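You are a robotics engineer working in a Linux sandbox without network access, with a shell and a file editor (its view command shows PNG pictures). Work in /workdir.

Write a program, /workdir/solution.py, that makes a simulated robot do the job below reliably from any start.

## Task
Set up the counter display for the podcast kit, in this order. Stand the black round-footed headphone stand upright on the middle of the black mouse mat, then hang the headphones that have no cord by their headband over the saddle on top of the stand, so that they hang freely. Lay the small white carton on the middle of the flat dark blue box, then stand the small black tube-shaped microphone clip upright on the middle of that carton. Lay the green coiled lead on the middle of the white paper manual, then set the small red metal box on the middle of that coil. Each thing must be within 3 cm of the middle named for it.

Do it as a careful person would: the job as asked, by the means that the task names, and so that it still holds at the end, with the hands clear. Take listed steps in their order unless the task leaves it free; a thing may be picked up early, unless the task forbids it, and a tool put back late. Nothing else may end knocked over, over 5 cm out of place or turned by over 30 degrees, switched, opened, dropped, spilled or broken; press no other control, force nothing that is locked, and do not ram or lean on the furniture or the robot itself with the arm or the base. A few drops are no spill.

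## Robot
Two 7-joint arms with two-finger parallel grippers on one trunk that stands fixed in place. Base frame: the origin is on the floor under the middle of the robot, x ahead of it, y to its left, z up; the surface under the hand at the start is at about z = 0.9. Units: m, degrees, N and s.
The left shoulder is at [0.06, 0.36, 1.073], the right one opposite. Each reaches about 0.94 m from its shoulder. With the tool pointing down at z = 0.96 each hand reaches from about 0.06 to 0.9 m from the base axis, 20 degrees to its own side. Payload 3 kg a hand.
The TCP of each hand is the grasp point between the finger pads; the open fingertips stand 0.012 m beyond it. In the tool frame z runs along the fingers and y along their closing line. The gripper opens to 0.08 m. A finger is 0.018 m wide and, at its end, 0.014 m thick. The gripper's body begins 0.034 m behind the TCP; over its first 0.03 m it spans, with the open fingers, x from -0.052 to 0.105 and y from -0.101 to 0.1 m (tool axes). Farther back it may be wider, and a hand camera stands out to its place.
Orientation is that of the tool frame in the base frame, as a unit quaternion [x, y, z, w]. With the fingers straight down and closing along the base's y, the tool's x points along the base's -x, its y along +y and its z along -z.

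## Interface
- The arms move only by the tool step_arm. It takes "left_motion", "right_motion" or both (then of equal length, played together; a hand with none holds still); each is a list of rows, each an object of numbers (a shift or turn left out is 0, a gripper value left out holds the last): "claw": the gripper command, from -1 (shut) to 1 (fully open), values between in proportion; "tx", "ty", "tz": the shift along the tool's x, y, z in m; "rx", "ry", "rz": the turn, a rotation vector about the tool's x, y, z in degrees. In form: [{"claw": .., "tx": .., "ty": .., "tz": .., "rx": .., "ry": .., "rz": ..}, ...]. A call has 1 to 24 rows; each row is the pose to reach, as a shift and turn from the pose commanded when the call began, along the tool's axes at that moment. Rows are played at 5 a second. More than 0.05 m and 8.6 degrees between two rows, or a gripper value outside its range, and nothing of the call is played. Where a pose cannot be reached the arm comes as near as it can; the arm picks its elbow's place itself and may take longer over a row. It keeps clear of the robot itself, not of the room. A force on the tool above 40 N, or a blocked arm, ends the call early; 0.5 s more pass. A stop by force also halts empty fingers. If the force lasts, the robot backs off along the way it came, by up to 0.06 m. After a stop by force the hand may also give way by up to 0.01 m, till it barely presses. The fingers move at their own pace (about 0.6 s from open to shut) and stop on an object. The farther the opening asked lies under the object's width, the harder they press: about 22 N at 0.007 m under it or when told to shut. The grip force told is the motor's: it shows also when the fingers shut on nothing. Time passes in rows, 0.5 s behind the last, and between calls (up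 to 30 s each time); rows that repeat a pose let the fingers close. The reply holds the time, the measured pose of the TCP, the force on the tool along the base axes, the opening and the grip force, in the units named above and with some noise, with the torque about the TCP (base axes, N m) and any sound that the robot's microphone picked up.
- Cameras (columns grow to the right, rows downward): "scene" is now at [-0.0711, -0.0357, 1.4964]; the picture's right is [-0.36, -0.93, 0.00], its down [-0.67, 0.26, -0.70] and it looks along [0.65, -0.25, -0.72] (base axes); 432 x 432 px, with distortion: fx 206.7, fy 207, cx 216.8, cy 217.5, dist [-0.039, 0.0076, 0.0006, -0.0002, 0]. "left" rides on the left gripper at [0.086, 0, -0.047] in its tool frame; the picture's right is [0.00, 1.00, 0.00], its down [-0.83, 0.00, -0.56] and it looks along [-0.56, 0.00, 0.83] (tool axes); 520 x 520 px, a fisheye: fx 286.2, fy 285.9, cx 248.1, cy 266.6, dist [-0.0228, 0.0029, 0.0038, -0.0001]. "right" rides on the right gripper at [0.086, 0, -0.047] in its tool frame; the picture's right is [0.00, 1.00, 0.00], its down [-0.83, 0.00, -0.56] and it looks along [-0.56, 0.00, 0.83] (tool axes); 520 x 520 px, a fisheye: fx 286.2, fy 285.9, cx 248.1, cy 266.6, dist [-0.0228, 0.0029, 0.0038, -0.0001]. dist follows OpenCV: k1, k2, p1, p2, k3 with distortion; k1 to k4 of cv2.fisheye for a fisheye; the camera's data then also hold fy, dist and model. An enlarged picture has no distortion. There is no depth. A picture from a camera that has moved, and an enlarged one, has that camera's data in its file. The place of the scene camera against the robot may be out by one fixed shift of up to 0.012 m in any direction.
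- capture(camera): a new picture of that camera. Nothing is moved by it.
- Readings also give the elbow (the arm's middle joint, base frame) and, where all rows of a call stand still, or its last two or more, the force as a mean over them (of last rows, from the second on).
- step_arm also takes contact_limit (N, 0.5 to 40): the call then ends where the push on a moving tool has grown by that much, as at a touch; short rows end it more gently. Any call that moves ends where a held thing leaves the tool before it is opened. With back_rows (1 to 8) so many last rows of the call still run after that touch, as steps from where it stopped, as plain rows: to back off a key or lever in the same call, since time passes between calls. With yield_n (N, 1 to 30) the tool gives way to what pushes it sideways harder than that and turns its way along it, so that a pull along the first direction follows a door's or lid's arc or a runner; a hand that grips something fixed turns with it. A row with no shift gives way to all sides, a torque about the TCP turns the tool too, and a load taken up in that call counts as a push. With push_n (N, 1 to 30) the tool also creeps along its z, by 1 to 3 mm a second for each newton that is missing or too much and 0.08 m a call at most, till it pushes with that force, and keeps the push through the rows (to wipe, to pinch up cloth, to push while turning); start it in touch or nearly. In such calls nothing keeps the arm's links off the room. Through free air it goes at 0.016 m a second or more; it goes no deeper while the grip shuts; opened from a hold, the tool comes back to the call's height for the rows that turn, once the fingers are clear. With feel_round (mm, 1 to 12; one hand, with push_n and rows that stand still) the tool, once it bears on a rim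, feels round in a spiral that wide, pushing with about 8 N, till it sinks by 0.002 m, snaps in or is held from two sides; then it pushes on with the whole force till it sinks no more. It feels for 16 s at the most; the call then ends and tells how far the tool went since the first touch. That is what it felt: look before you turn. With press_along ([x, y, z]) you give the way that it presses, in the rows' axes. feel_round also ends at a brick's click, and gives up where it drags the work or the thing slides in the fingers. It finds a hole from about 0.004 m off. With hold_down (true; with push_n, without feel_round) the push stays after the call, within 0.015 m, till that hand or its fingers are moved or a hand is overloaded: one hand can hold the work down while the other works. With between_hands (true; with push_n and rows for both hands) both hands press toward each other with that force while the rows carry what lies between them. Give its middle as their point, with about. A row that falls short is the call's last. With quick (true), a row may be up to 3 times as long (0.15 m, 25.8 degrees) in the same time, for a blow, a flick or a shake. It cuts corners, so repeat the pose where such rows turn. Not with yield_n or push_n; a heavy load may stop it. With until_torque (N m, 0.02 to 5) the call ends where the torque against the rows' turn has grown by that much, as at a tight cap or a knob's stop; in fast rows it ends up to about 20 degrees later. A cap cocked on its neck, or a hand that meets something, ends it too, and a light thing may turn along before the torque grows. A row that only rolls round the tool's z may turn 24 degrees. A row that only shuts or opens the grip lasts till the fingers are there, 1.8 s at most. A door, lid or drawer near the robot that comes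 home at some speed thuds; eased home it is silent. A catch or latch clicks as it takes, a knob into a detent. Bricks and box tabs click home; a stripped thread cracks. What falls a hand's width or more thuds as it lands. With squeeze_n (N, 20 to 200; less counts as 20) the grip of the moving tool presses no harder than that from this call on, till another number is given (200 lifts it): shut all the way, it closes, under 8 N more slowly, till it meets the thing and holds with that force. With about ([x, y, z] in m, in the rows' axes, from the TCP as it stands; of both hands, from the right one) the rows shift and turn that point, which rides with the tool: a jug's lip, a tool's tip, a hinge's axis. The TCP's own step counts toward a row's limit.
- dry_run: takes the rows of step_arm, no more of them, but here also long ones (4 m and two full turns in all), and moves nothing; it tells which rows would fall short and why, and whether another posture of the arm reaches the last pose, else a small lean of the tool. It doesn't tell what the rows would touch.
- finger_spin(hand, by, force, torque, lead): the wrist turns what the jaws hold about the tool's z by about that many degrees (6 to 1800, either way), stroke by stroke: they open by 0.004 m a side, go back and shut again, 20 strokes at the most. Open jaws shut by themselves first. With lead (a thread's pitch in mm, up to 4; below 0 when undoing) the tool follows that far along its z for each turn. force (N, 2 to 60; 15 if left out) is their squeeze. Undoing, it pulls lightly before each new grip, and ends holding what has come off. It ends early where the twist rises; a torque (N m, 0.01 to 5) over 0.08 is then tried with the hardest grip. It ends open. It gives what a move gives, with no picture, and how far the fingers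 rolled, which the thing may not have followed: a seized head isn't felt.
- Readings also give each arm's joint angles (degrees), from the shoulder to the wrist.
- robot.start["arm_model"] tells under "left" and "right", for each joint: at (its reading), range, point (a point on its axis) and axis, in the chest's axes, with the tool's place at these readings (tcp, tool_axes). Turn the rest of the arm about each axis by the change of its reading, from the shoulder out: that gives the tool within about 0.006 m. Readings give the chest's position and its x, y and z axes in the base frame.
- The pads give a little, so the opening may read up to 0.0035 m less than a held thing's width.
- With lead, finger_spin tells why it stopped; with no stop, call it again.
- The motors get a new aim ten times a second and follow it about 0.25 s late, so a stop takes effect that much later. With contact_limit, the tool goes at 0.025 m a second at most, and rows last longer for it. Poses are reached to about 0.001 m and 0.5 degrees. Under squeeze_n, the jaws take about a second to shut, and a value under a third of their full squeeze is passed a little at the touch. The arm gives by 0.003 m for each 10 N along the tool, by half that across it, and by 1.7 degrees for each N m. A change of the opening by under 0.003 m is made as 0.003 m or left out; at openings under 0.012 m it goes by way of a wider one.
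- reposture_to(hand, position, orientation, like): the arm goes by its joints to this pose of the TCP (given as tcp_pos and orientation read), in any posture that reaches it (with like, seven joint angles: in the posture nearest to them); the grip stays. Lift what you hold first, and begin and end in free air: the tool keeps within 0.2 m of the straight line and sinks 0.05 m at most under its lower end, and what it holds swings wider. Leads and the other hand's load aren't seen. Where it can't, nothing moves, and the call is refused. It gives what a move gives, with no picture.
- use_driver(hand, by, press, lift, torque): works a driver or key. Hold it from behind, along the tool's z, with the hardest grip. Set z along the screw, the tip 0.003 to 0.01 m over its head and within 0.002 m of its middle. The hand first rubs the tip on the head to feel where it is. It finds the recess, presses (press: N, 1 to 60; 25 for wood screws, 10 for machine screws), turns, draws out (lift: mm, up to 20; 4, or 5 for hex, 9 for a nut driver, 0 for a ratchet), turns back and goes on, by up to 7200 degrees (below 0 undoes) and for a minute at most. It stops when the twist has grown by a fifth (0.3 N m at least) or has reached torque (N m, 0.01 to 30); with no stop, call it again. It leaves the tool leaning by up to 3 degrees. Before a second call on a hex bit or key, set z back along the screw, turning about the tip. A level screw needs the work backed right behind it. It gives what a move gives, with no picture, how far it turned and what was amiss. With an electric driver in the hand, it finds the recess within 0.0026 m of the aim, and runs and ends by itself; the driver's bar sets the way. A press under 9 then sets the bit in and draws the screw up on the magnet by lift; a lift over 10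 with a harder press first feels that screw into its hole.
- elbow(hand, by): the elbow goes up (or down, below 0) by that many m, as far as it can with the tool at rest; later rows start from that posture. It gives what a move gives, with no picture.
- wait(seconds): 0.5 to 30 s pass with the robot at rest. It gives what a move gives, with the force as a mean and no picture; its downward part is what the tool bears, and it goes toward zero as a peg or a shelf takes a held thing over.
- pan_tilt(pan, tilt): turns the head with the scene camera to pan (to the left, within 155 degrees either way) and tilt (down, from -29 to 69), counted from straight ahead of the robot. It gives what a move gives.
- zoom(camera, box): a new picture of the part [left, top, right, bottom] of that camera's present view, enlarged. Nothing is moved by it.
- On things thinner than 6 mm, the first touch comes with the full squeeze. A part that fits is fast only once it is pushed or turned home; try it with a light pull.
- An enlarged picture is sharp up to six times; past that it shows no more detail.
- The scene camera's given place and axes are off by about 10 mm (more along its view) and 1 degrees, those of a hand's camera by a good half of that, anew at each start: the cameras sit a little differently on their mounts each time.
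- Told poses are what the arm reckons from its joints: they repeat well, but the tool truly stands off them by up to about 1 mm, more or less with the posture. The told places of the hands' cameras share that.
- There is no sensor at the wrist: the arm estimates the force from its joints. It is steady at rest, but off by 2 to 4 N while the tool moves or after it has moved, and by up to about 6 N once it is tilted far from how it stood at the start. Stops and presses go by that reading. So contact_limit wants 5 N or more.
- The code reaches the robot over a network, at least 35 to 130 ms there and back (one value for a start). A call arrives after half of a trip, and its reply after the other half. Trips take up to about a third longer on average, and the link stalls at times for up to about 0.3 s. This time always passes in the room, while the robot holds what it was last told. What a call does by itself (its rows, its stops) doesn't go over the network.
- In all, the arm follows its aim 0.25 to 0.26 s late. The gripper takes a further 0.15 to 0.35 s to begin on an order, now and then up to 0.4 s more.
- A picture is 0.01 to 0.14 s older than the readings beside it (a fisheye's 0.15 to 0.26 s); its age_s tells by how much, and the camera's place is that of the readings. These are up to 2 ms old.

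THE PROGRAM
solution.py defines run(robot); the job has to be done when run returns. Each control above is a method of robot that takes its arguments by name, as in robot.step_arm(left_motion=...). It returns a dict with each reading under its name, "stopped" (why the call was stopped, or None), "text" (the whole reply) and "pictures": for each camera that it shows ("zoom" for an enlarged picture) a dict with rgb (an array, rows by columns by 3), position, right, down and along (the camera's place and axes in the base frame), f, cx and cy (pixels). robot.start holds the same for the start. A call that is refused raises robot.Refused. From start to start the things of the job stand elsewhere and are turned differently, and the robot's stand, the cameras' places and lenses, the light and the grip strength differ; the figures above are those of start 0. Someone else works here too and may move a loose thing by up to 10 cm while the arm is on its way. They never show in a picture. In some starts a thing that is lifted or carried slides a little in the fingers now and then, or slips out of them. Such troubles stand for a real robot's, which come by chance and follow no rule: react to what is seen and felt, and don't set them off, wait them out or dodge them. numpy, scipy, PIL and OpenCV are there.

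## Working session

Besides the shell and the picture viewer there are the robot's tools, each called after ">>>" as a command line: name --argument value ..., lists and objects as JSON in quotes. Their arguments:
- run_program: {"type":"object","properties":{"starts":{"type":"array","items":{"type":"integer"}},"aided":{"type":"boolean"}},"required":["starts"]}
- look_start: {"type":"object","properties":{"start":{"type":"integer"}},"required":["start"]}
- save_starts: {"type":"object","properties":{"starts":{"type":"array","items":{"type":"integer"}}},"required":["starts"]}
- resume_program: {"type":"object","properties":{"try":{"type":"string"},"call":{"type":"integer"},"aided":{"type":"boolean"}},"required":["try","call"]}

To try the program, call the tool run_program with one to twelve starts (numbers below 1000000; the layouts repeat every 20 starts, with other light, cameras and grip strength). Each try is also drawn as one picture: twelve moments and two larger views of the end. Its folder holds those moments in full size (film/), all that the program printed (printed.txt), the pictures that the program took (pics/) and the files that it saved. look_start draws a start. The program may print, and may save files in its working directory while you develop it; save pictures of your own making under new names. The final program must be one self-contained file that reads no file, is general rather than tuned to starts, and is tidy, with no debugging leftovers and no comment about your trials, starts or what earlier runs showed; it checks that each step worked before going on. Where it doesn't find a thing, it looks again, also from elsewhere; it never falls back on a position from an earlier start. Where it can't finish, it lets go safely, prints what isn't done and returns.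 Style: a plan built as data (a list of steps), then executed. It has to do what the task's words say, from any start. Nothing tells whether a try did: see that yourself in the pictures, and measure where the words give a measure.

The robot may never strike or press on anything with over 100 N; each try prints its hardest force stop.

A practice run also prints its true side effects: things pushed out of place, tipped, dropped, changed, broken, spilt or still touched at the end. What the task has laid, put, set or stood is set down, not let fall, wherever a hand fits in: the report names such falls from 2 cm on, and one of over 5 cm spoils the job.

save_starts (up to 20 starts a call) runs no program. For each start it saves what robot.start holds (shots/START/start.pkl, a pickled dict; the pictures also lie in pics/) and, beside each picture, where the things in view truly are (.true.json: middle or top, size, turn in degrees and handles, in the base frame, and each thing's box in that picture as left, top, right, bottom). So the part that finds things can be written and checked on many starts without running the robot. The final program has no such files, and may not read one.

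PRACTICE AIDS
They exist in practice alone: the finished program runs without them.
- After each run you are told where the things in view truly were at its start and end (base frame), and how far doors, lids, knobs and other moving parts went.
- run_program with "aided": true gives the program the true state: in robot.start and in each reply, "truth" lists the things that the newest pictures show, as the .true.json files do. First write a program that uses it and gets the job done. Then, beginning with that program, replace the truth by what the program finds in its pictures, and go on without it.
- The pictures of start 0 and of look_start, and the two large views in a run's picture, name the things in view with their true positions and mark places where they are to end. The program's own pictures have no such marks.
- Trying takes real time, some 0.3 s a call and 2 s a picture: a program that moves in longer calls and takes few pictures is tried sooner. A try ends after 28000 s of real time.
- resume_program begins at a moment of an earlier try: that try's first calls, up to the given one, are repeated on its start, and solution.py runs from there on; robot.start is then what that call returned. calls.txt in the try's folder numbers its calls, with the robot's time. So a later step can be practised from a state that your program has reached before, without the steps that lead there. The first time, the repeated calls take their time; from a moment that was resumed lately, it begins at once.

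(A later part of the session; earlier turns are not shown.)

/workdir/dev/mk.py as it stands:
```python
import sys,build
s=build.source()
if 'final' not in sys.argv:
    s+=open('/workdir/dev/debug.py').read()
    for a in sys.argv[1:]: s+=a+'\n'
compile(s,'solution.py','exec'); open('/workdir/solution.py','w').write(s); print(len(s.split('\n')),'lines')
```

```bash
cd /workdir/dev; time python t_plan.py 2>&1 | cut -c1-260
```

```text
0  | stan r 0.0/1.0 l0 h3 2+0s | head r 0.0/1.0 l0 h2R 1+0s | cart r 0.0/0.7 l0 h3 1+1s | clip r 0.1/1.3 l0 h3 0+1s | coil r 0.0/0.4 l0 h5 0+0s | red  r 0.0/1.0 l0 h3 0+1s
1  | stan l 0.0/0.3 l0 h3 2+0s | head r 0.0/0.7 l0 h3R 1+0s | cart l 0.0/1.3 l0 h3 1+0s | clip l 0.2/1.2 l14 h3 0+0s | coil r 0.3/0.6 l0 h3 0+0s | red  r 0.4/1.4 l0 h3 0+0s
2  | stan l 0.0/0.4 l0 h3 3+0s | head r 0.0/0.8 l0 h2R 3+0s | cart r 0.0/3.7 l0 h3 3+1s | clip r 0.0/3.5 l0 h3 0+3s | coil r 0.3/0.5 l0 h3 0+0s | red  r 5.8/6.9 l10 h7 0+1s
3  | stan l 0.0/1.1 l0 h3 4+0s | head r 0.0/0.9 l0 h3R 5+0s | cart l 1.1/7.0 l14 h3 5+2s | clip r 0.1/5.3 l14 h3 0+2s | coil r 0.3/0.5 l0 h3 0+0s | red  r 4.7/5.9 l31 h3 0+1s
4  | stan l 0.0/0.6 l0 h3 1+0s | head r 0.0/0.8 l0 h2R 1+0s | cart l 0.0/0.9 l0 h3 1+0s | clip l 0.0/0.6 l0 h3 0+0s | coil r 0.4/1.0 l14 h3 0+0s | red  r 0.2/2.0 l14 h3 0+0s
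5  | stan l 0.0/3.4 l0 h3 4+1s | head r 0.2/3.6 l14 h2R 2+0s | cart r 2.8/5.7 l14 h8 2+2s | clip r 0.2/2.5 l14 h3 0+1s | coil r 0.3/1.1 l0 h5 0+0s | red  r 0.0/0.9 l0 h3 0+0s
6  | stan l 0.0/0.6 l0 h3 2+0s | head r 0.1/0.7 l0 h2R 2+0s | cart r 0.0/2.3 l0 h7 2+1s | clip r 0.1/2.1 l14 h3 0+1s | coil r 0.3/0.5 l0 h3 0+0s | red  r 1.4/2.4 l14 h3 0+0s
7  | stan r 0.0/0.6 l0 h3 2+0s | head r 0.0/0.7 l0 h3R 2+0s | cart r 0.0/2.3 l0 h3 2+1s | clip r 0.1/3.4 l0 h13 0+2s | coil r 0.0/0.2 l0 h3 0+0s | red  r 1.5/2.7 l30 h3 0+0s
8  | stan l 0.0/1.0 l0 h3 2+1s | head r 0.0/1.2 l0 h3R 1+0s | cart r 0.0/1.5 l0 h5 1+1s | clip RELAY(3.3) l 0.1/1.2 l14 h3 r 0.1/1.4 l14 h3 0+3s | coil r 0.0/0.2 l0 h3 0+0s | red  r 0.7/1.8 l14 h3 0+0s
9  | stan l 0.0/0.5 l0 h3 1+0s | head r 0.0/0.8 l0 h2R 1+0s | cart r 0.3/1.1 l0 h3 1+0s | clip r 0.1/0.6 l0 h3 0+0s | coil r 0.0/0.2 l0 h3 0+0s | red  r 0.1/1.2 l14 h3 0+0s
10  | stan l 0.0/1.1 l0 h3 1+0s | head r 0.0/0.9 l0 h3R 1+0s | cart l 0.2/1.5 l14 h3 1+0s | clip r 0.6/1.4 l30 h3 0+1s | coil r 0.0/0.2 l0 h3 0+0s | red  r 0.0/1.0 l0 h3 0+0s
11  | stan l 0.0/0.9 l0 h7 2+0s | head l 0.0/0.5 l0 h3R 2+0s | cart RELAY(4.3) l 0.0/2.2 l0 h13 r 0.2/1.7 l14 h3 1+3s | clip r 0.1/3.2 l14 h17 0+3s | coil r 0.0/0.2 l0 h3 0+0s | red  r 0.8/1.8 l0 h3 0+0s
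12  | stan l 0.0/0.9 l0 h3 1+0s | head r 0.0/1.1 l0 h2R 1+0s | cart r 1.3/2.2 l14 h5 1+0s | clip RELAY(3.3) l 0.0/1.0 l0 h3 r 0.2/0.8 l14 h3 0+7s | coil r 0.0/0.3 l0 h3 0+0s | red  r 0.0/1.1 l0 h3 0+0s
13  | stan l 0.0/0.7 l0 h3 1+0s | head r 0.0/0.7 l0 h2R 1+0s | cart l 0.0/1.0 l0 h3 1+0s | clip l 0.3/1.1 l14 h3 0+1s | coil r 0.0/0.4 l0 h3 0+0s | red  r 0.1/1.3 l0 h3 0+0s
14  | stan l 0.0/0.5 l0 h3 1+0s | head r 0.0/0.8 l0 h2R 1+0s | cart RELAY(4.3) l 0.1/3.2 l0 h10 r 0.0/1.4 l0 h10 1+2s | clip r 0.1/0.7 l14 h3 0+0s | coil r 0.0/0.2 l0 h3 0+0s | red  r 0.0/1.1 l0 h3 0+0s
15  | stan l 0.0/0.7 l0 h3 1+0s | head l 0.0/0.7 l0 h3R 1+0s | cart r 1.1/1.7 l14 h3 1+0s | clip l 0.6/2.4 l30 h3 0+2s | coil r 0.0/0.2 l0 h3 0+0s | red  r 0.1/1.3 l0 h3 0+0s
16  | stan l 0.0/0.9 l0 h3 1+0s | head r 0.0/0.8 l0 h2R 1+0s | cart r 0.0/1.3 l0 h5 1+0s | clip r 0.8/1.9 l30 h3 0+0s | coil r 0.3/0.8 l0 h5 0+0s | red  r 0.0/1.0 l0 h3 0+0s
17  | stan EARLY carton l 0.9/2.8 l0 h7 l 0.0/0.5 l0 h3 6+0s | head r 0.1/0.8 l0 h2R 0+0s | cart l 0.1/0.8 l14 h3 0+0s | clip r 0.6/1.3 l30 h3 0+0s | coil r 0.0/0.2 l0 h3 0+0s | red  r 0.0/0.9 l0 h3 0+0s
18  | stan r 0.0/0.7 l0 h3 1+0s | head r 0.0/0.9 l0 h2R 1+0s | cart r 0.6/1.7 l14 h7 1+0s | clip r 0.0/0.5 l0 h3 0+0s | coil r 1.0/1.3 l0 h5 0+0s | red  r 0.0/1.1 l0 h3 0+0s
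19  | stan r 0.0/0.5 l0 h3 1+0s | head r 0.0/1.0 l0 h2R 1+0s | cart r 0.0/0.9 l0 h7 1+0s | clip r 0.1/0.6 l0 h3 0+0s | coil r 0.0/0.2 l0 h3 0+0s | red  r 0.0/1.0 l0 h3 0+0s
real	2m34.389s
user	2m34.096s
sys	0m0.188s
```

```bash
cd /workdir/dev; cat parts/p7_worker.py parts/p8_plan.py
```

```text
# ------------------------------------------------------------------------------------------------
# Doing the work
# ------------------------------------------------------------------------------------------------

TRIES = 9  # transfers begun for one step, at the most
CENTRED = 0.015  # a thing that is farther from its place is set down anew
ALLOWED = 0.027  # the same for one that hangs, bears another, or has had all its tries
OVERSHOOT = 0.012  # how far below its expected place a thing is lowered in search of a touch
PRESS = 10  # N, on a thing that is dragged


class Worker:
    """Carries out steps, and checks each of them."""

    def __init__(self, robot):
        self.body = Body(robot)
        self.figure, self.eyes = self.body.figure, Eyes(self.body)
        self.world = self.planner = None

    # Looking about

    def survey(self):
        """Finds the counter and the things, from where the hands start and from further places."""
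        eyes = self.eyes
        views = [eyes.view_of(self.body.robot.start["pictures"][camera], camera) for camera in CAMERAS]
        jaws = eyes.jaws_in(views)

        def add_view(hand):
            views.extend(eyes.look(hand))
            jaws.extend(eyes.jaws_in(views[-1:]))

        with contextlib.suppress(Trouble):
            self.body.follow("right", LOOKOUTS["right"])
        add_view("right")
        eyes.find_counter(views, jaws)
        self.world, self.planner = eyes.world, Planner(eyes.world, self.figure)
        for hand, places in (("right", PARKS), ("left", LOOKOUTS), ("left", PARKS)):
            with contextlib.suppress(Trouble):
                self.go(hand, self.planner.posture_at(hand, places[hand]))
                add_view(hand)
        views.extend(eyes.look("scene"))
        eyes.find_all(views, jaws)
        self.find_lost(views)

    def review(self):
        """Brings all things up to date by all cameras, with the hands out of the way."""
        self.clear_hands()
        views = self.eyes.look(*CAMERAS)
        lost = [thing for thing in self.world.things.values() if thing.lost]
        for thing in lost:
            self.eyes.locate(thing, views)
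        for thing in self.world.others(None):
            self.eyes.follow(thing, views, PLAIN if thing in lost else SURE)
        self.find_lost(views)

    def find_lost(self, views):
        """Looks for the lost things in these views, and for the unclear ones from further places."""
        lost = [thing for thing in self.world.things.values() if thing.lost]
        unclear = [thing for thing in lost if self.eyes.locate(thing, views) < PLAIN]
        for thing in unclear:
            thing.lost, more = True, list(views)
            for hand, lookouts in self.lookouts_for(thing) if thing.misses < 2 else ():
                with contextlib.suppress(Trouble):
                    self.park(OTHER[hand])
                    self.go(hand, self.planner.posture_at(hand, lookouts))
                    more += self.eyes.look(hand)
                if self.eyes.locate(thing, more) > LIKELY:
                    break
            else:
                thing.misses += 1

    def lookouts_for(self, thing):
        """Hands, each with poses to look from: at the thing's last place, then all over the counter."""
        places = [(self.world.front + 0.33, y) for y in (-0.65, -0.3, 0.1, 0.45)]
        if thing.pose is not None:
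            places.insert(0, thing.middle()[:2])
        return [("left" if y > -0.1 else "right",
                 [shift(x, y, z) @ turn("z", yaw) @ shift(-0.1) @ POINTING_DOWN
                  for z in (1.22, 1.32) for yaw in (0, -40, 40)]) for x, y in places]

    # Moving an empty arm

    def go(self, hand, posture):
        way = None if posture is None else self.planner.transit(hand, posture)
        if way is None:
            raise Trouble(f"the {hand} arm has no clear way")
        for stop in way:
            self.body.reposture(hand, stop)

    def park(self, hand):
        """Takes an arm out of the way; where that fails, once more from a little higher up."""
        park = self.planner.parks[hand]
        if np.abs(self.figure.postures[hand] - park).max() > np.radians(15):
            try:
                self.go(hand, park)
            except Trouble:
                self.body.follow(hand, [raised(self.figure.tools[hand], ABOVE)])
                self.go(hand, park)

    def withdraw(self, hand):
        """Draws the fingers back and up, as far as the arm reaches."""
        with contextlib.suppress(Trouble):
            self.body.follow(hand, way_to(self.figure.tools[hand])[1:], step=0.03)

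    def clear_hands(self):
        for hand in HANDS:
            with contextlib.suppress(Trouble):
                self.park(hand)

    # Working through the plan

    def offset(self, step):
        """How far the step's thing is from its place; infinite if it does not rest on its base."""
        thing, base = self.world.things[step.thing], self.world.things[step.base]
        if thing.lost or base.lost or thing.held_by:
            return np.inf
        place = inverse(base.pose) @ thing.pose
        distance = length(place[:2, 3])
        level = max(tilt(place), tilt(base.pose)) < 15 and abs(place[2, 3] - step.height) < 0.01
        return distance if level and distance < base.kind.solid.radius else np.inf

    def pending(self, plan, tries):
        """The steps that are still to be done and can be, in their order."""
        things = self.world.things
        steps, unfit = [], {name for name, thing in things.items() if thing.lost}
        for step in plan:
            bears = any(later.base == step.thing and np.isfinite(self.offset(later)) for later in plan)
            hangs = any(step.entry) and np.isfinite(self.offset(step))
            final = bears or hangs or tries[step] >= TRIES
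            if self.offset(step) < (ALLOWED if final else 0 if things[step.thing].fell else CENTRED):
                continue
            if final or unfit & {step.thing, step.base}:
                unfit.add(step.thing)
            else:
                steps.append(step)
        return steps

    def execute(self, plan):
        """Makes one transfer after another, each followed by a review, until nothing is pending."""
        tries = dict.fromkeys(plan, 0)
        while steps := self.pending(plan, tries):
            tries[steps[0]] += 1
            try:
                self.transfer(*self.choose(steps))
            except Trouble as trouble:
                print(f"{steps[0].words}: {trouble}")
            self.review()

    def choose(self, steps):
        """The next thing to move, its base (None for the counter) and the transfer."""
        step = steps[0]
        thing, base = self.world.things[step.thing], self.world.things[step.base]
        early = self.planner.early_move(steps)
        if early:
            return early[0], None, early[1]
        goals = self.planner.goals(step, steps[1:])
        direct = self.planner.transfer(thing, base, goals)
        cost = direct.cost - goals[0].cost if direct else np.inf
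        staged = self.planner.staging(step) if cost > EASY else None
        if staged and staged.cost + (1 if tilt(staged.goal.pose) < 45 else 3) < cost:
            return thing, None, staged
        if direct:
            return thing, base, direct
        slide = self.planner.slide(thing)
        if slide is None:
            raise Trouble(f"no way to move the {thing.name}")
        return thing, None, slide

    def transfer(self, thing, base, transfer):
        """Takes a thing and sets it down on its base; puts it back where that cannot be done."""
        hold, planned = transfer.hold, transfer.goal
        anchor = np.eye(4) if base is None else inverse(base.pose)

        def goal():
            change = anchor if base is None else base.pose @ anchor
            return Goal(change @ planned.pose, change[:3, :3] @ planned.entry)

        self.approach(thing, hold)
        if hold.grip.opening == 0:
            self.drag(thing, hold.hand, (planned.pose - thing.pose)[:3, 3] * [1, 1, 0])
            return
        origin = thing.pose
        self.take(thing, hold)
        try:
            self.deliver(thing, base, transfer, goal)
            self.release(thing, hold.grip.opening, goal().pose)
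        finally:
            if thing.held_by:
                self.put_back(thing, hold.grip, origin)

    # Taking

    def aim(self, thing, hold, demanded):
        """The tool's pose at the grip, by a close look at the thing; and the view taken."""
        views = self.eyes.look(hold.hand)
        self.eyes.follow(thing, views, demanded)
        tool = min((thing.pose @ turn("z", spin) @ hold.grip.tool
                    for spin in range(0, 360, thing.kind.symmetry)), key=lambda tool: gap(tool, hold.tool)[1])
        distance, angle = gap(tool, hold.tool)
        if thing.lost or distance > 0.015 or angle > 12:
            raise Trouble(f"{thing.name} not where it was")
        return tool, views

    def approach(self, thing, hold):
        """Brings the open hand round the thing, correcting its aim by each look on the way."""
        hand, arm = hold.hand, self.figure.arms[hold.hand]
        self.park(OTHER[hand])
        posture = hold.posture
        for tool in way_to(hold.tool)[1:]:
            posture = arm.toward(posture, tool, 4)
        self.go(hand, posture)
        tool, views = self.aim(thing, hold, LIKELY)
        self.eyes.check_top(thing, views[0])
        self.eyes.check_others(thing, views)
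        try:
            self.body.follow(hand, [backed(tool, HOVER)], hold.grip.opening)
            tool, _ = self.aim(thing, hold, LIKELY)
            self.body.follow(hand, [backed(tool, HOVER - 0.012)])
            if self.body.feel(hand, tool, 0.005):
                if gap(self.figure.tools[hand], tool)[0] > 0.006:
                    shun(hold.grip, thing.kind)
                    raise Trouble(f"the fingers met something on their way to the {thing.name}")
                self.body.follow(hand, [backed(self.figure.tools[hand], 0.002)])
            distance, angle = gap(self.aim(thing, hold, GONE)[0], self.figure.tools[hand])
            if distance > 0.01 or angle > 10:
                raise Trouble(f"{thing.name} not between the fingers")
        except Trouble:
            self.body.follow(hand, way_to(tool)[1:])
            raise

    def take(self, thing, hold):
        hand = hold.hand
        self.body.set_jaws(hand, 0)
        tool = self.figure.tools[hand]
        if abs(self.figure.widths[hand] - hold.grip.width) > 0.006:
            shun(hold.grip, thing.kind)
            self.body.set_jaws(hand, hold.grip.opening)
            self.withdraw(hand)
            raise Trouble(f"the fingers did not close on the {thing.name} as they should")
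        nominals = [inverse(hold.grip.tool) @ turn("z", spin) for spin in range(0, 360, thing.kind.symmetry)]
        nominal = min(nominals, key=lambda in_hand: gap(tool @ in_hand, thing.pose)[1])
        slid = (inverse(tool) @ thing.pose - nominal)[:3, 3] * [1, 0, 1]
        thing.held_by, thing.pose = hand, tool @ moved(nominal, slid)

    def drag(self, thing, hand, way):
        """Slides a thing along the counter, with the shut fingers pressing on its top."""
        tools = self.figure.tools
        if self.body.feel(hand, raised(tools[hand], -0.015), 0.002):
            self.body.play(hand, sampled([tools[hand]] * 4 + [moved(tools[hand], way)], 0.006), push_n=PRESS)
            thing.pose, thing.lost = moved(thing.pose, way), True
        self.withdraw(hand)

    # Carrying and setting down

    @contextlib.contextmanager
    def holding(self, thing):
        """Has a held thing go with the hand, and checks by the fingers that it is still held."""
        hand = thing.held_by
        in_hand, width = inverse(self.figure.tools[hand]) @ thing.pose, self.figure.widths[hand]
        try:
            yield hand
        except Trouble:
            self.body.call("wait", seconds=1)
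            raise
        finally:
            thing.pose = self.figure.tools[hand] @ in_hand
            if abs(self.figure.widths[hand] - width) > min(0.007, width / 2):
                self.let_go(thing)
                raise Trouble(f"{thing.name} slipped in the fingers")

    def carry(self, thing, route, step=0.03):
        with self.holding(thing) as hand:
            self.body.follow(hand, route, step=step)

    def route_to(self, thing, grip, goal):
        hand = thing.held_by
        hold = Hold(hand, grip, self.figure.tools[hand], self.figure.postures[hand])
        return self.planner.route(thing, hold, goal, 30)[0]

    def tool_for(self, thing, pose):
        """The tool's pose that brings the held thing to this pose."""
        return pose @ inverse(thing.pose) @ self.figure.tools[thing.held_by]

    def watch(self, thing, base):
        """Looks whether the held thing has slid, and whether its base is still in its place."""
        views = self.eyes.look(thing.held_by)
        self.eyes.follow_held(thing, views)
        if base:
            self.eyes.follow(base, views, LIKELY)
            if base.lost:
                self.eyes.locate(base, self.eyes.look(*CAMERAS))
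            if base.lost:
                raise Trouble(f"{base.name} not where it was")

    def deliver(self, thing, base, transfer, goal):
        """Carries the held thing to its goal and lowers it until it rests there."""
        spare_route = transfer.route
        for highest in (0.014, 0.014, CLEAR, CLEAR):
            aimed = goal()
            route, spare_route = self.route_to(thing, transfer.hold.grip, aimed) or spare_route, None
            if route is None:
                raise Trouble(f"no clear way for the {thing.name}")
            self.carry(thing, route)
            self.watch(thing, base)
            if aimed.entry.any() and gap(goal().pose, aimed.pose)[0] < 0.015:
                over = self.tool_for(thing, raised(goal().pose, CLEAR))
                self.carry(thing, [moved(over, goal().entry), over], step=0.015)
                self.watch(thing, base)
            if gap(goal().pose, aimed.pose)[0] < 0.015 and self.lower(thing, goal().pose, highest):
                return
        raise Trouble(f"{thing.name} not coming to rest on the place meant")

    def lower(self, thing, pose, highest):
        """Lowers the held thing until it touches; tells whether it did, at most this high over the pose."""
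        self.carry(thing, [self.tool_for(thing, raised(pose, CLEAR - 0.006))])
        with self.holding(thing) as hand:
            touched = self.body.feel(hand, self.tool_for(thing, raised(pose, -OVERSHOOT)), 0.002)
        return touched and thing.pose[2, 3] < pose[2, 3] + highest

    def release(self, thing, opening, seat):
        """Opens the hand and draws it away from the thing."""
        hand = thing.held_by
        self.body.set_jaws(hand, opening)
        thing.held_by, thing.seat, thing.fell, thing.alarms = None, seat, False, 0
        thing.pose = thing.seated()
        self.withdraw(hand)

    def put_back(self, thing, grip, origin):
        """Sets a held thing down where it was taken from, or else where it is."""
        with contextlib.suppress(Trouble):
            route = self.route_to(thing, grip, Goal(raised(origin, 0.02)))
            if route:
                self.carry(thing, route)
        if thing.held_by:
            self.let_go(thing)

    def let_go(self, thing):
        """Sets down whatever the fingers still have of the thing, and draws the hand away."""
        hand = thing.held_by
        thing.held_by, thing.lost, thing.fell, thing.alarms = None, True, True, 0
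        if self.figure.widths[hand] > 0.003:
            way_down = thing.kind.bottom(thing.pose) - COUNTER_TOP + OVERSHOOT
            self.body.feel(hand, raised(self.figure.tools[hand], -way_down), 0.004)
            self.body.set_jaws(hand, min(self.figure.widths[hand] + 0.02, FULL_OPENING))
        self.withdraw(hand)
# ------------------------------------------------------------------------------------------------
# The job
# ------------------------------------------------------------------------------------------------

PLAN = [
    Step("stand the headphone stand on the mouse mat", "stand", "mat", height=0.003),
    Step("hang the headphones over the stand's saddle", "headphones", "stand", height=0.022,
         turns=(0, 180), entry=(0, -0.075, 0)),
    Step("lay the carton on the blue box", "carton", "blue box", height=0.05, crosswise=0.6),
    Step("stand the microphone clip on the carton", "clip", "carton", height=0.06),
    Step("lay the coiled lead on the manual", "coil", "manual", height=0.008),
    Step("set the red box on the coil", "red box", "coil", height=0.028, turns=(25, 155, 205, 335)),
]


def run(robot):
    worker = Worker(robot)
    try:
        worker.survey()
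        worker.execute(PLAN)
        worker.clear_hands()
    except Trouble as trouble:
        print("stopped:", trouble)
    for step in PLAN:
        done = worker.world is not None and worker.offset(step) < ALLOWED
        print("done:" if done else "NOT DONE:", step.words)
```

```bash
cd /workdir/dev; python mk.py; cat debug.py | head -120
```

```text
2252 lines


# ---------------- development logging ----------------
import pickle, time
_NAMES={'blue box':'adapter box','red box':'direct box','coil':'coiled lead','manual':'manual','carton':'microphone carton','headphones':'spare headphones','mat':'mouse mat','stand':'headphone stand','clip':'microphone clip'}
_D={'truth':{}, 'clock':0,'frames':[],'worker':None,'n':0,'calls':[]}
_print=print
def _log(*a):
    with open('log.txt','a') as f: _print('[%5.1f #%d]'%(_D['clock'],_D['n']),*a,file=f)
def print(*a):
    _log('PRINT',*a)
    if not str(a[0]).startswith('done'): _print(*a)
def _err(t,pose=None):
    pose=t.pose if pose is None else pose
    e=_D['truth'].get(_NAMES.get(t.name))
    if pose is None: return 'none'
    s='at %s y%d t%d'%(np.round(t.kind.middle(pose),3),heading(pose),tilt(pose))
    if e is None: return s
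    d=(t.kind.middle(pose)-np.array(e['centre']))*1000
    a=(heading(pose)-e['yaw']+t.kind.symmetry/2)%t.kind.symmetry-t.kind.symmetry/2
    return s+' ERR %d %d %d a%d (tilt %s)'%(*np.round(d),round(a),e.get('tilt'))
def _wrap(cls,name,after=None,before=None):
    f=getattr(cls,name)
    def g(self,*a,**k):
        t=time.process_time(); b=before(self,*a,**k) if before else None
        r=f(self,*a,**k)
        if after: after(self,r,b,time.process_time()-t,*a,**k)
        return r
    setattr(cls,name,g)
def _state():
    w=_D['worker']; F=w.figure; W=w.eyes.world
    return dict(tools=dict(F.tools),postures=dict(F.postures),widths=dict(F.widths),mounts={k:v.copy() for k,v in w.eyes.mounts.items()},
        corner=(W.front,W.right) if W else None,things={n:(t.pose,t.seat,t.held_by,t.lost) for n,t in W.things.items()} if W else {},truth=dict(_D['truth']),clock=_D['clock'],n=_D['n'])
def _call(self,r,b,dt,control,**k):
    _D['clock']=r.get('clock',_D['clock']); _D['n']+=1
    if control=='capture':
        if 'truth' in r: _D['truth']={t['name']:t for t in r['truth']}
        c=k['camera']; _D['frames'].append(dict(_state(),camera=c,picture=r['pictures'][c])); _log('capture',c,'frame',len(_D['frames'])-1)
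        return
    h=k.get('hand') or ('left' if 'left_motion' in k else 'right')
    _D['calls'].append((control,k,{a:v for a,v in r.items() if a not in('pictures','truth')}))
    ex=''
    if control=='reposture_to': ex=' dq %.0f'%np.abs(np.array(k['like'])-r[h+'_joint angles']).max()
    if control=='step_arm': ex=' rows %d%s'%(len(k[h+'_motion']),' guard' if 'contact_limit' in k else '')
    snd=[l for l in r['text'].split('\n') if 'sound' in l.lower() or 'thud' in l.lower()]
    _log(control,h[0]+ex,np.round(r[h+'_tcp_pos'],3),'w',r[h+'_width'],'g',r[h+'_grip_force'],'F',r[h+'_ft_force'],r['stopped'] or '',*snd)
_wrap(Body,'call',_call)
def _follow(self,r,b,dt,t,views,demanded):
    q=self.vision.quality(t,t.pose,views,0.003); d=gap(b,t.pose)
    if len(views)==1 or t.lost or q[0]<0.85 or d[0]>0.004:
        _log('  follow',t.name,'LOST' if t.lost else '','q %.2f n %d'%q,'moved %.0f mm %.0f'%(d[0]*1000,d[1]),_err(t))
_wrap(Eyes,'follow',_follow,lambda self,t,*a,**k:t.pose)
_wrap(Eyes,'locate',lambda self,r,b,dt,t,views:_log('  LOCATE',t.name,'LOST' if t.lost else '','q %.2f v %d'%(r,len(views)),_err(t),'%.1fs'%dt))
_wrap(Eyes,'follow_held',lambda self,r,b,dt,t,views:_log('  held',t.name,'q %.2f n %d'%self.vision.quality(t,t.pose,views),'moved %.0f mm %.0f'%(gap(b,t.pose)[0]*1000,gap(b,t.pose)[1]),_err(t)),lambda self,t,*a,**k:t.pose)
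_wrap(Eyes,'seek',lambda self,r,b,dt,t,views,reach:_log('  seek',t.name,reach,'q %.2f n %d'%(r.quality,r.tested),_err(t,r.pose) if r.pose is not None else '','%.1fs'%dt))
def _all(self,r,b,dt,views,jaws):
    _log('corner',self.world.front,self.world.right,'%.1fs'%dt,{k:np.r_[v[:3]*1000,np.degrees(v[3:])].round(1).tolist() for k,v in self.mounts.items()})
    for t in self.world.things.values(): _log('  ',t.name,'LOST' if t.lost else 'q %.2f n %d '%self.vision.quality(t,t.pose,views)+_err(t))
_wrap(Eyes,'find_all',_all)
_wrap(Worker,'choose',lambda self,r,b,dt,steps:_log('CHOOSE',r[0].name,'->',r[1].name if r[1] else 'counter',r[2].hold.hand,'cost %.1f/%.1f lean %d h %d'%(r[2].hold.cost,r[2].cost,180-tilt(r[2].hold.tool),100*(r[2].route[-4][2,3]-r[2].hold.tool[2,3])+.5 if r[2].route else -1),'%.1fs'%dt))
_wrap(Worker,'review',lambda self,r,b,dt:(_log('REVIEWED',' '.join('%.0f'%(1000*self.offset(s)) for s in PLAN),'%.1fs'%dt),_dump()))
_wrap(Worker,'survey',before=lambda self:_D.update(worker=self))
_wrap(Worker,'lower',lambda self,r,b,dt,t,pose,*a:_log('  lowered',r,'dz %.1f'%((t.pose[2,3]-pose[2,3])*1000)))
def _dump():
    pickle.dump(dict(frames=_D['frames'],calls=_D['calls'],start=_D['start']),open('rec.pkl','wb'))
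_run=run
def run(robot):
    _D['start']=dict(robot.start)
    if 'truth' in robot.start: _D['truth']={t['name']:t for t in robot.start['truth']}
    try: _run(robot)
    finally: _dump()
_DROP={}
_carry=Worker.carry
def _carry2(self,thing,route,**k):
    if thing.name in _DROP and len(route)>2:
        share=_DROP.pop(thing.name); hand=thing.held_by
        tools=sampled(route); n=min(int(share*len(tools)),len(tools)-1)
        _carry(self,thing,[route[0]]+list(tools[:n+1]))
        with self.holding(thing):
            _log('PRACTICE DROP',thing.name)
            self.body.set_jaws(hand,min(self.figure.widths[hand]+0.02,0.08)); self.body.follow(hand,[raised(self.figure.tools[hand],0.02)]); self.body.set_jaws(hand,0)
    return _carry(self,thing,route,**k)
Worker.carry=_carry2
_RESUME=None; _ONLY=None
_run2=run
class _Proxy:
    def __init__(s,r,start): s._r=r; s.start=start
    def __getattr__(s,n): return getattr(s._r,n)
def run(robot):
    if _RESUME:
        R=pickle.load(open('/workdir/runs/%s/rec.pkl'%_RESUME[0],'rb')); f=R['frames'][_RESUME[1]]
        robot=_Proxy(robot,{**R['start'],**robot.start})
        def survey(w):
            _D['worker']=w; w.figure.read(w.body.call('wait',seconds=0.5))
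            for c,m in f['mounts'].items(): w.eyes.mounts[c][:]=m
            w.world=w.eyes.world=World(*f['corner']); w.eyes.vision=Vision(w.world); w.planner=Planner(w.world,w.figure)
            for n,(p,s,h,l) in f['things'].items():
                t=w.world.things[n]; t.pose,t.seat,t.held_by,t.lost=p,s,h,l; t.fell=l
            w.review()
        Worker.survey=survey
    if _ONLY:
        PLAN[:]=[s for s in PLAN if s.thing in _ONLY]
    _run2(robot)
_DRAG=[]
_choose=Worker.choose
def _choose2(self,steps):
    if steps[0].thing in _DRAG:
        _DRAG.remove(steps[0].thing); t=self.world.things[steps[0].thing]
        s=self.planner.slide(t)
        if s:
            _log('PRACTICE DRAG',t.name,s.hold.hand,np.round((s.goal.pose-t.pose)[:3,3],3),'lean %d'%(180-tilt(s.hold.tool)))
            return t,None,s
    return _choose(self,steps)
Worker.choose=_choose2
```

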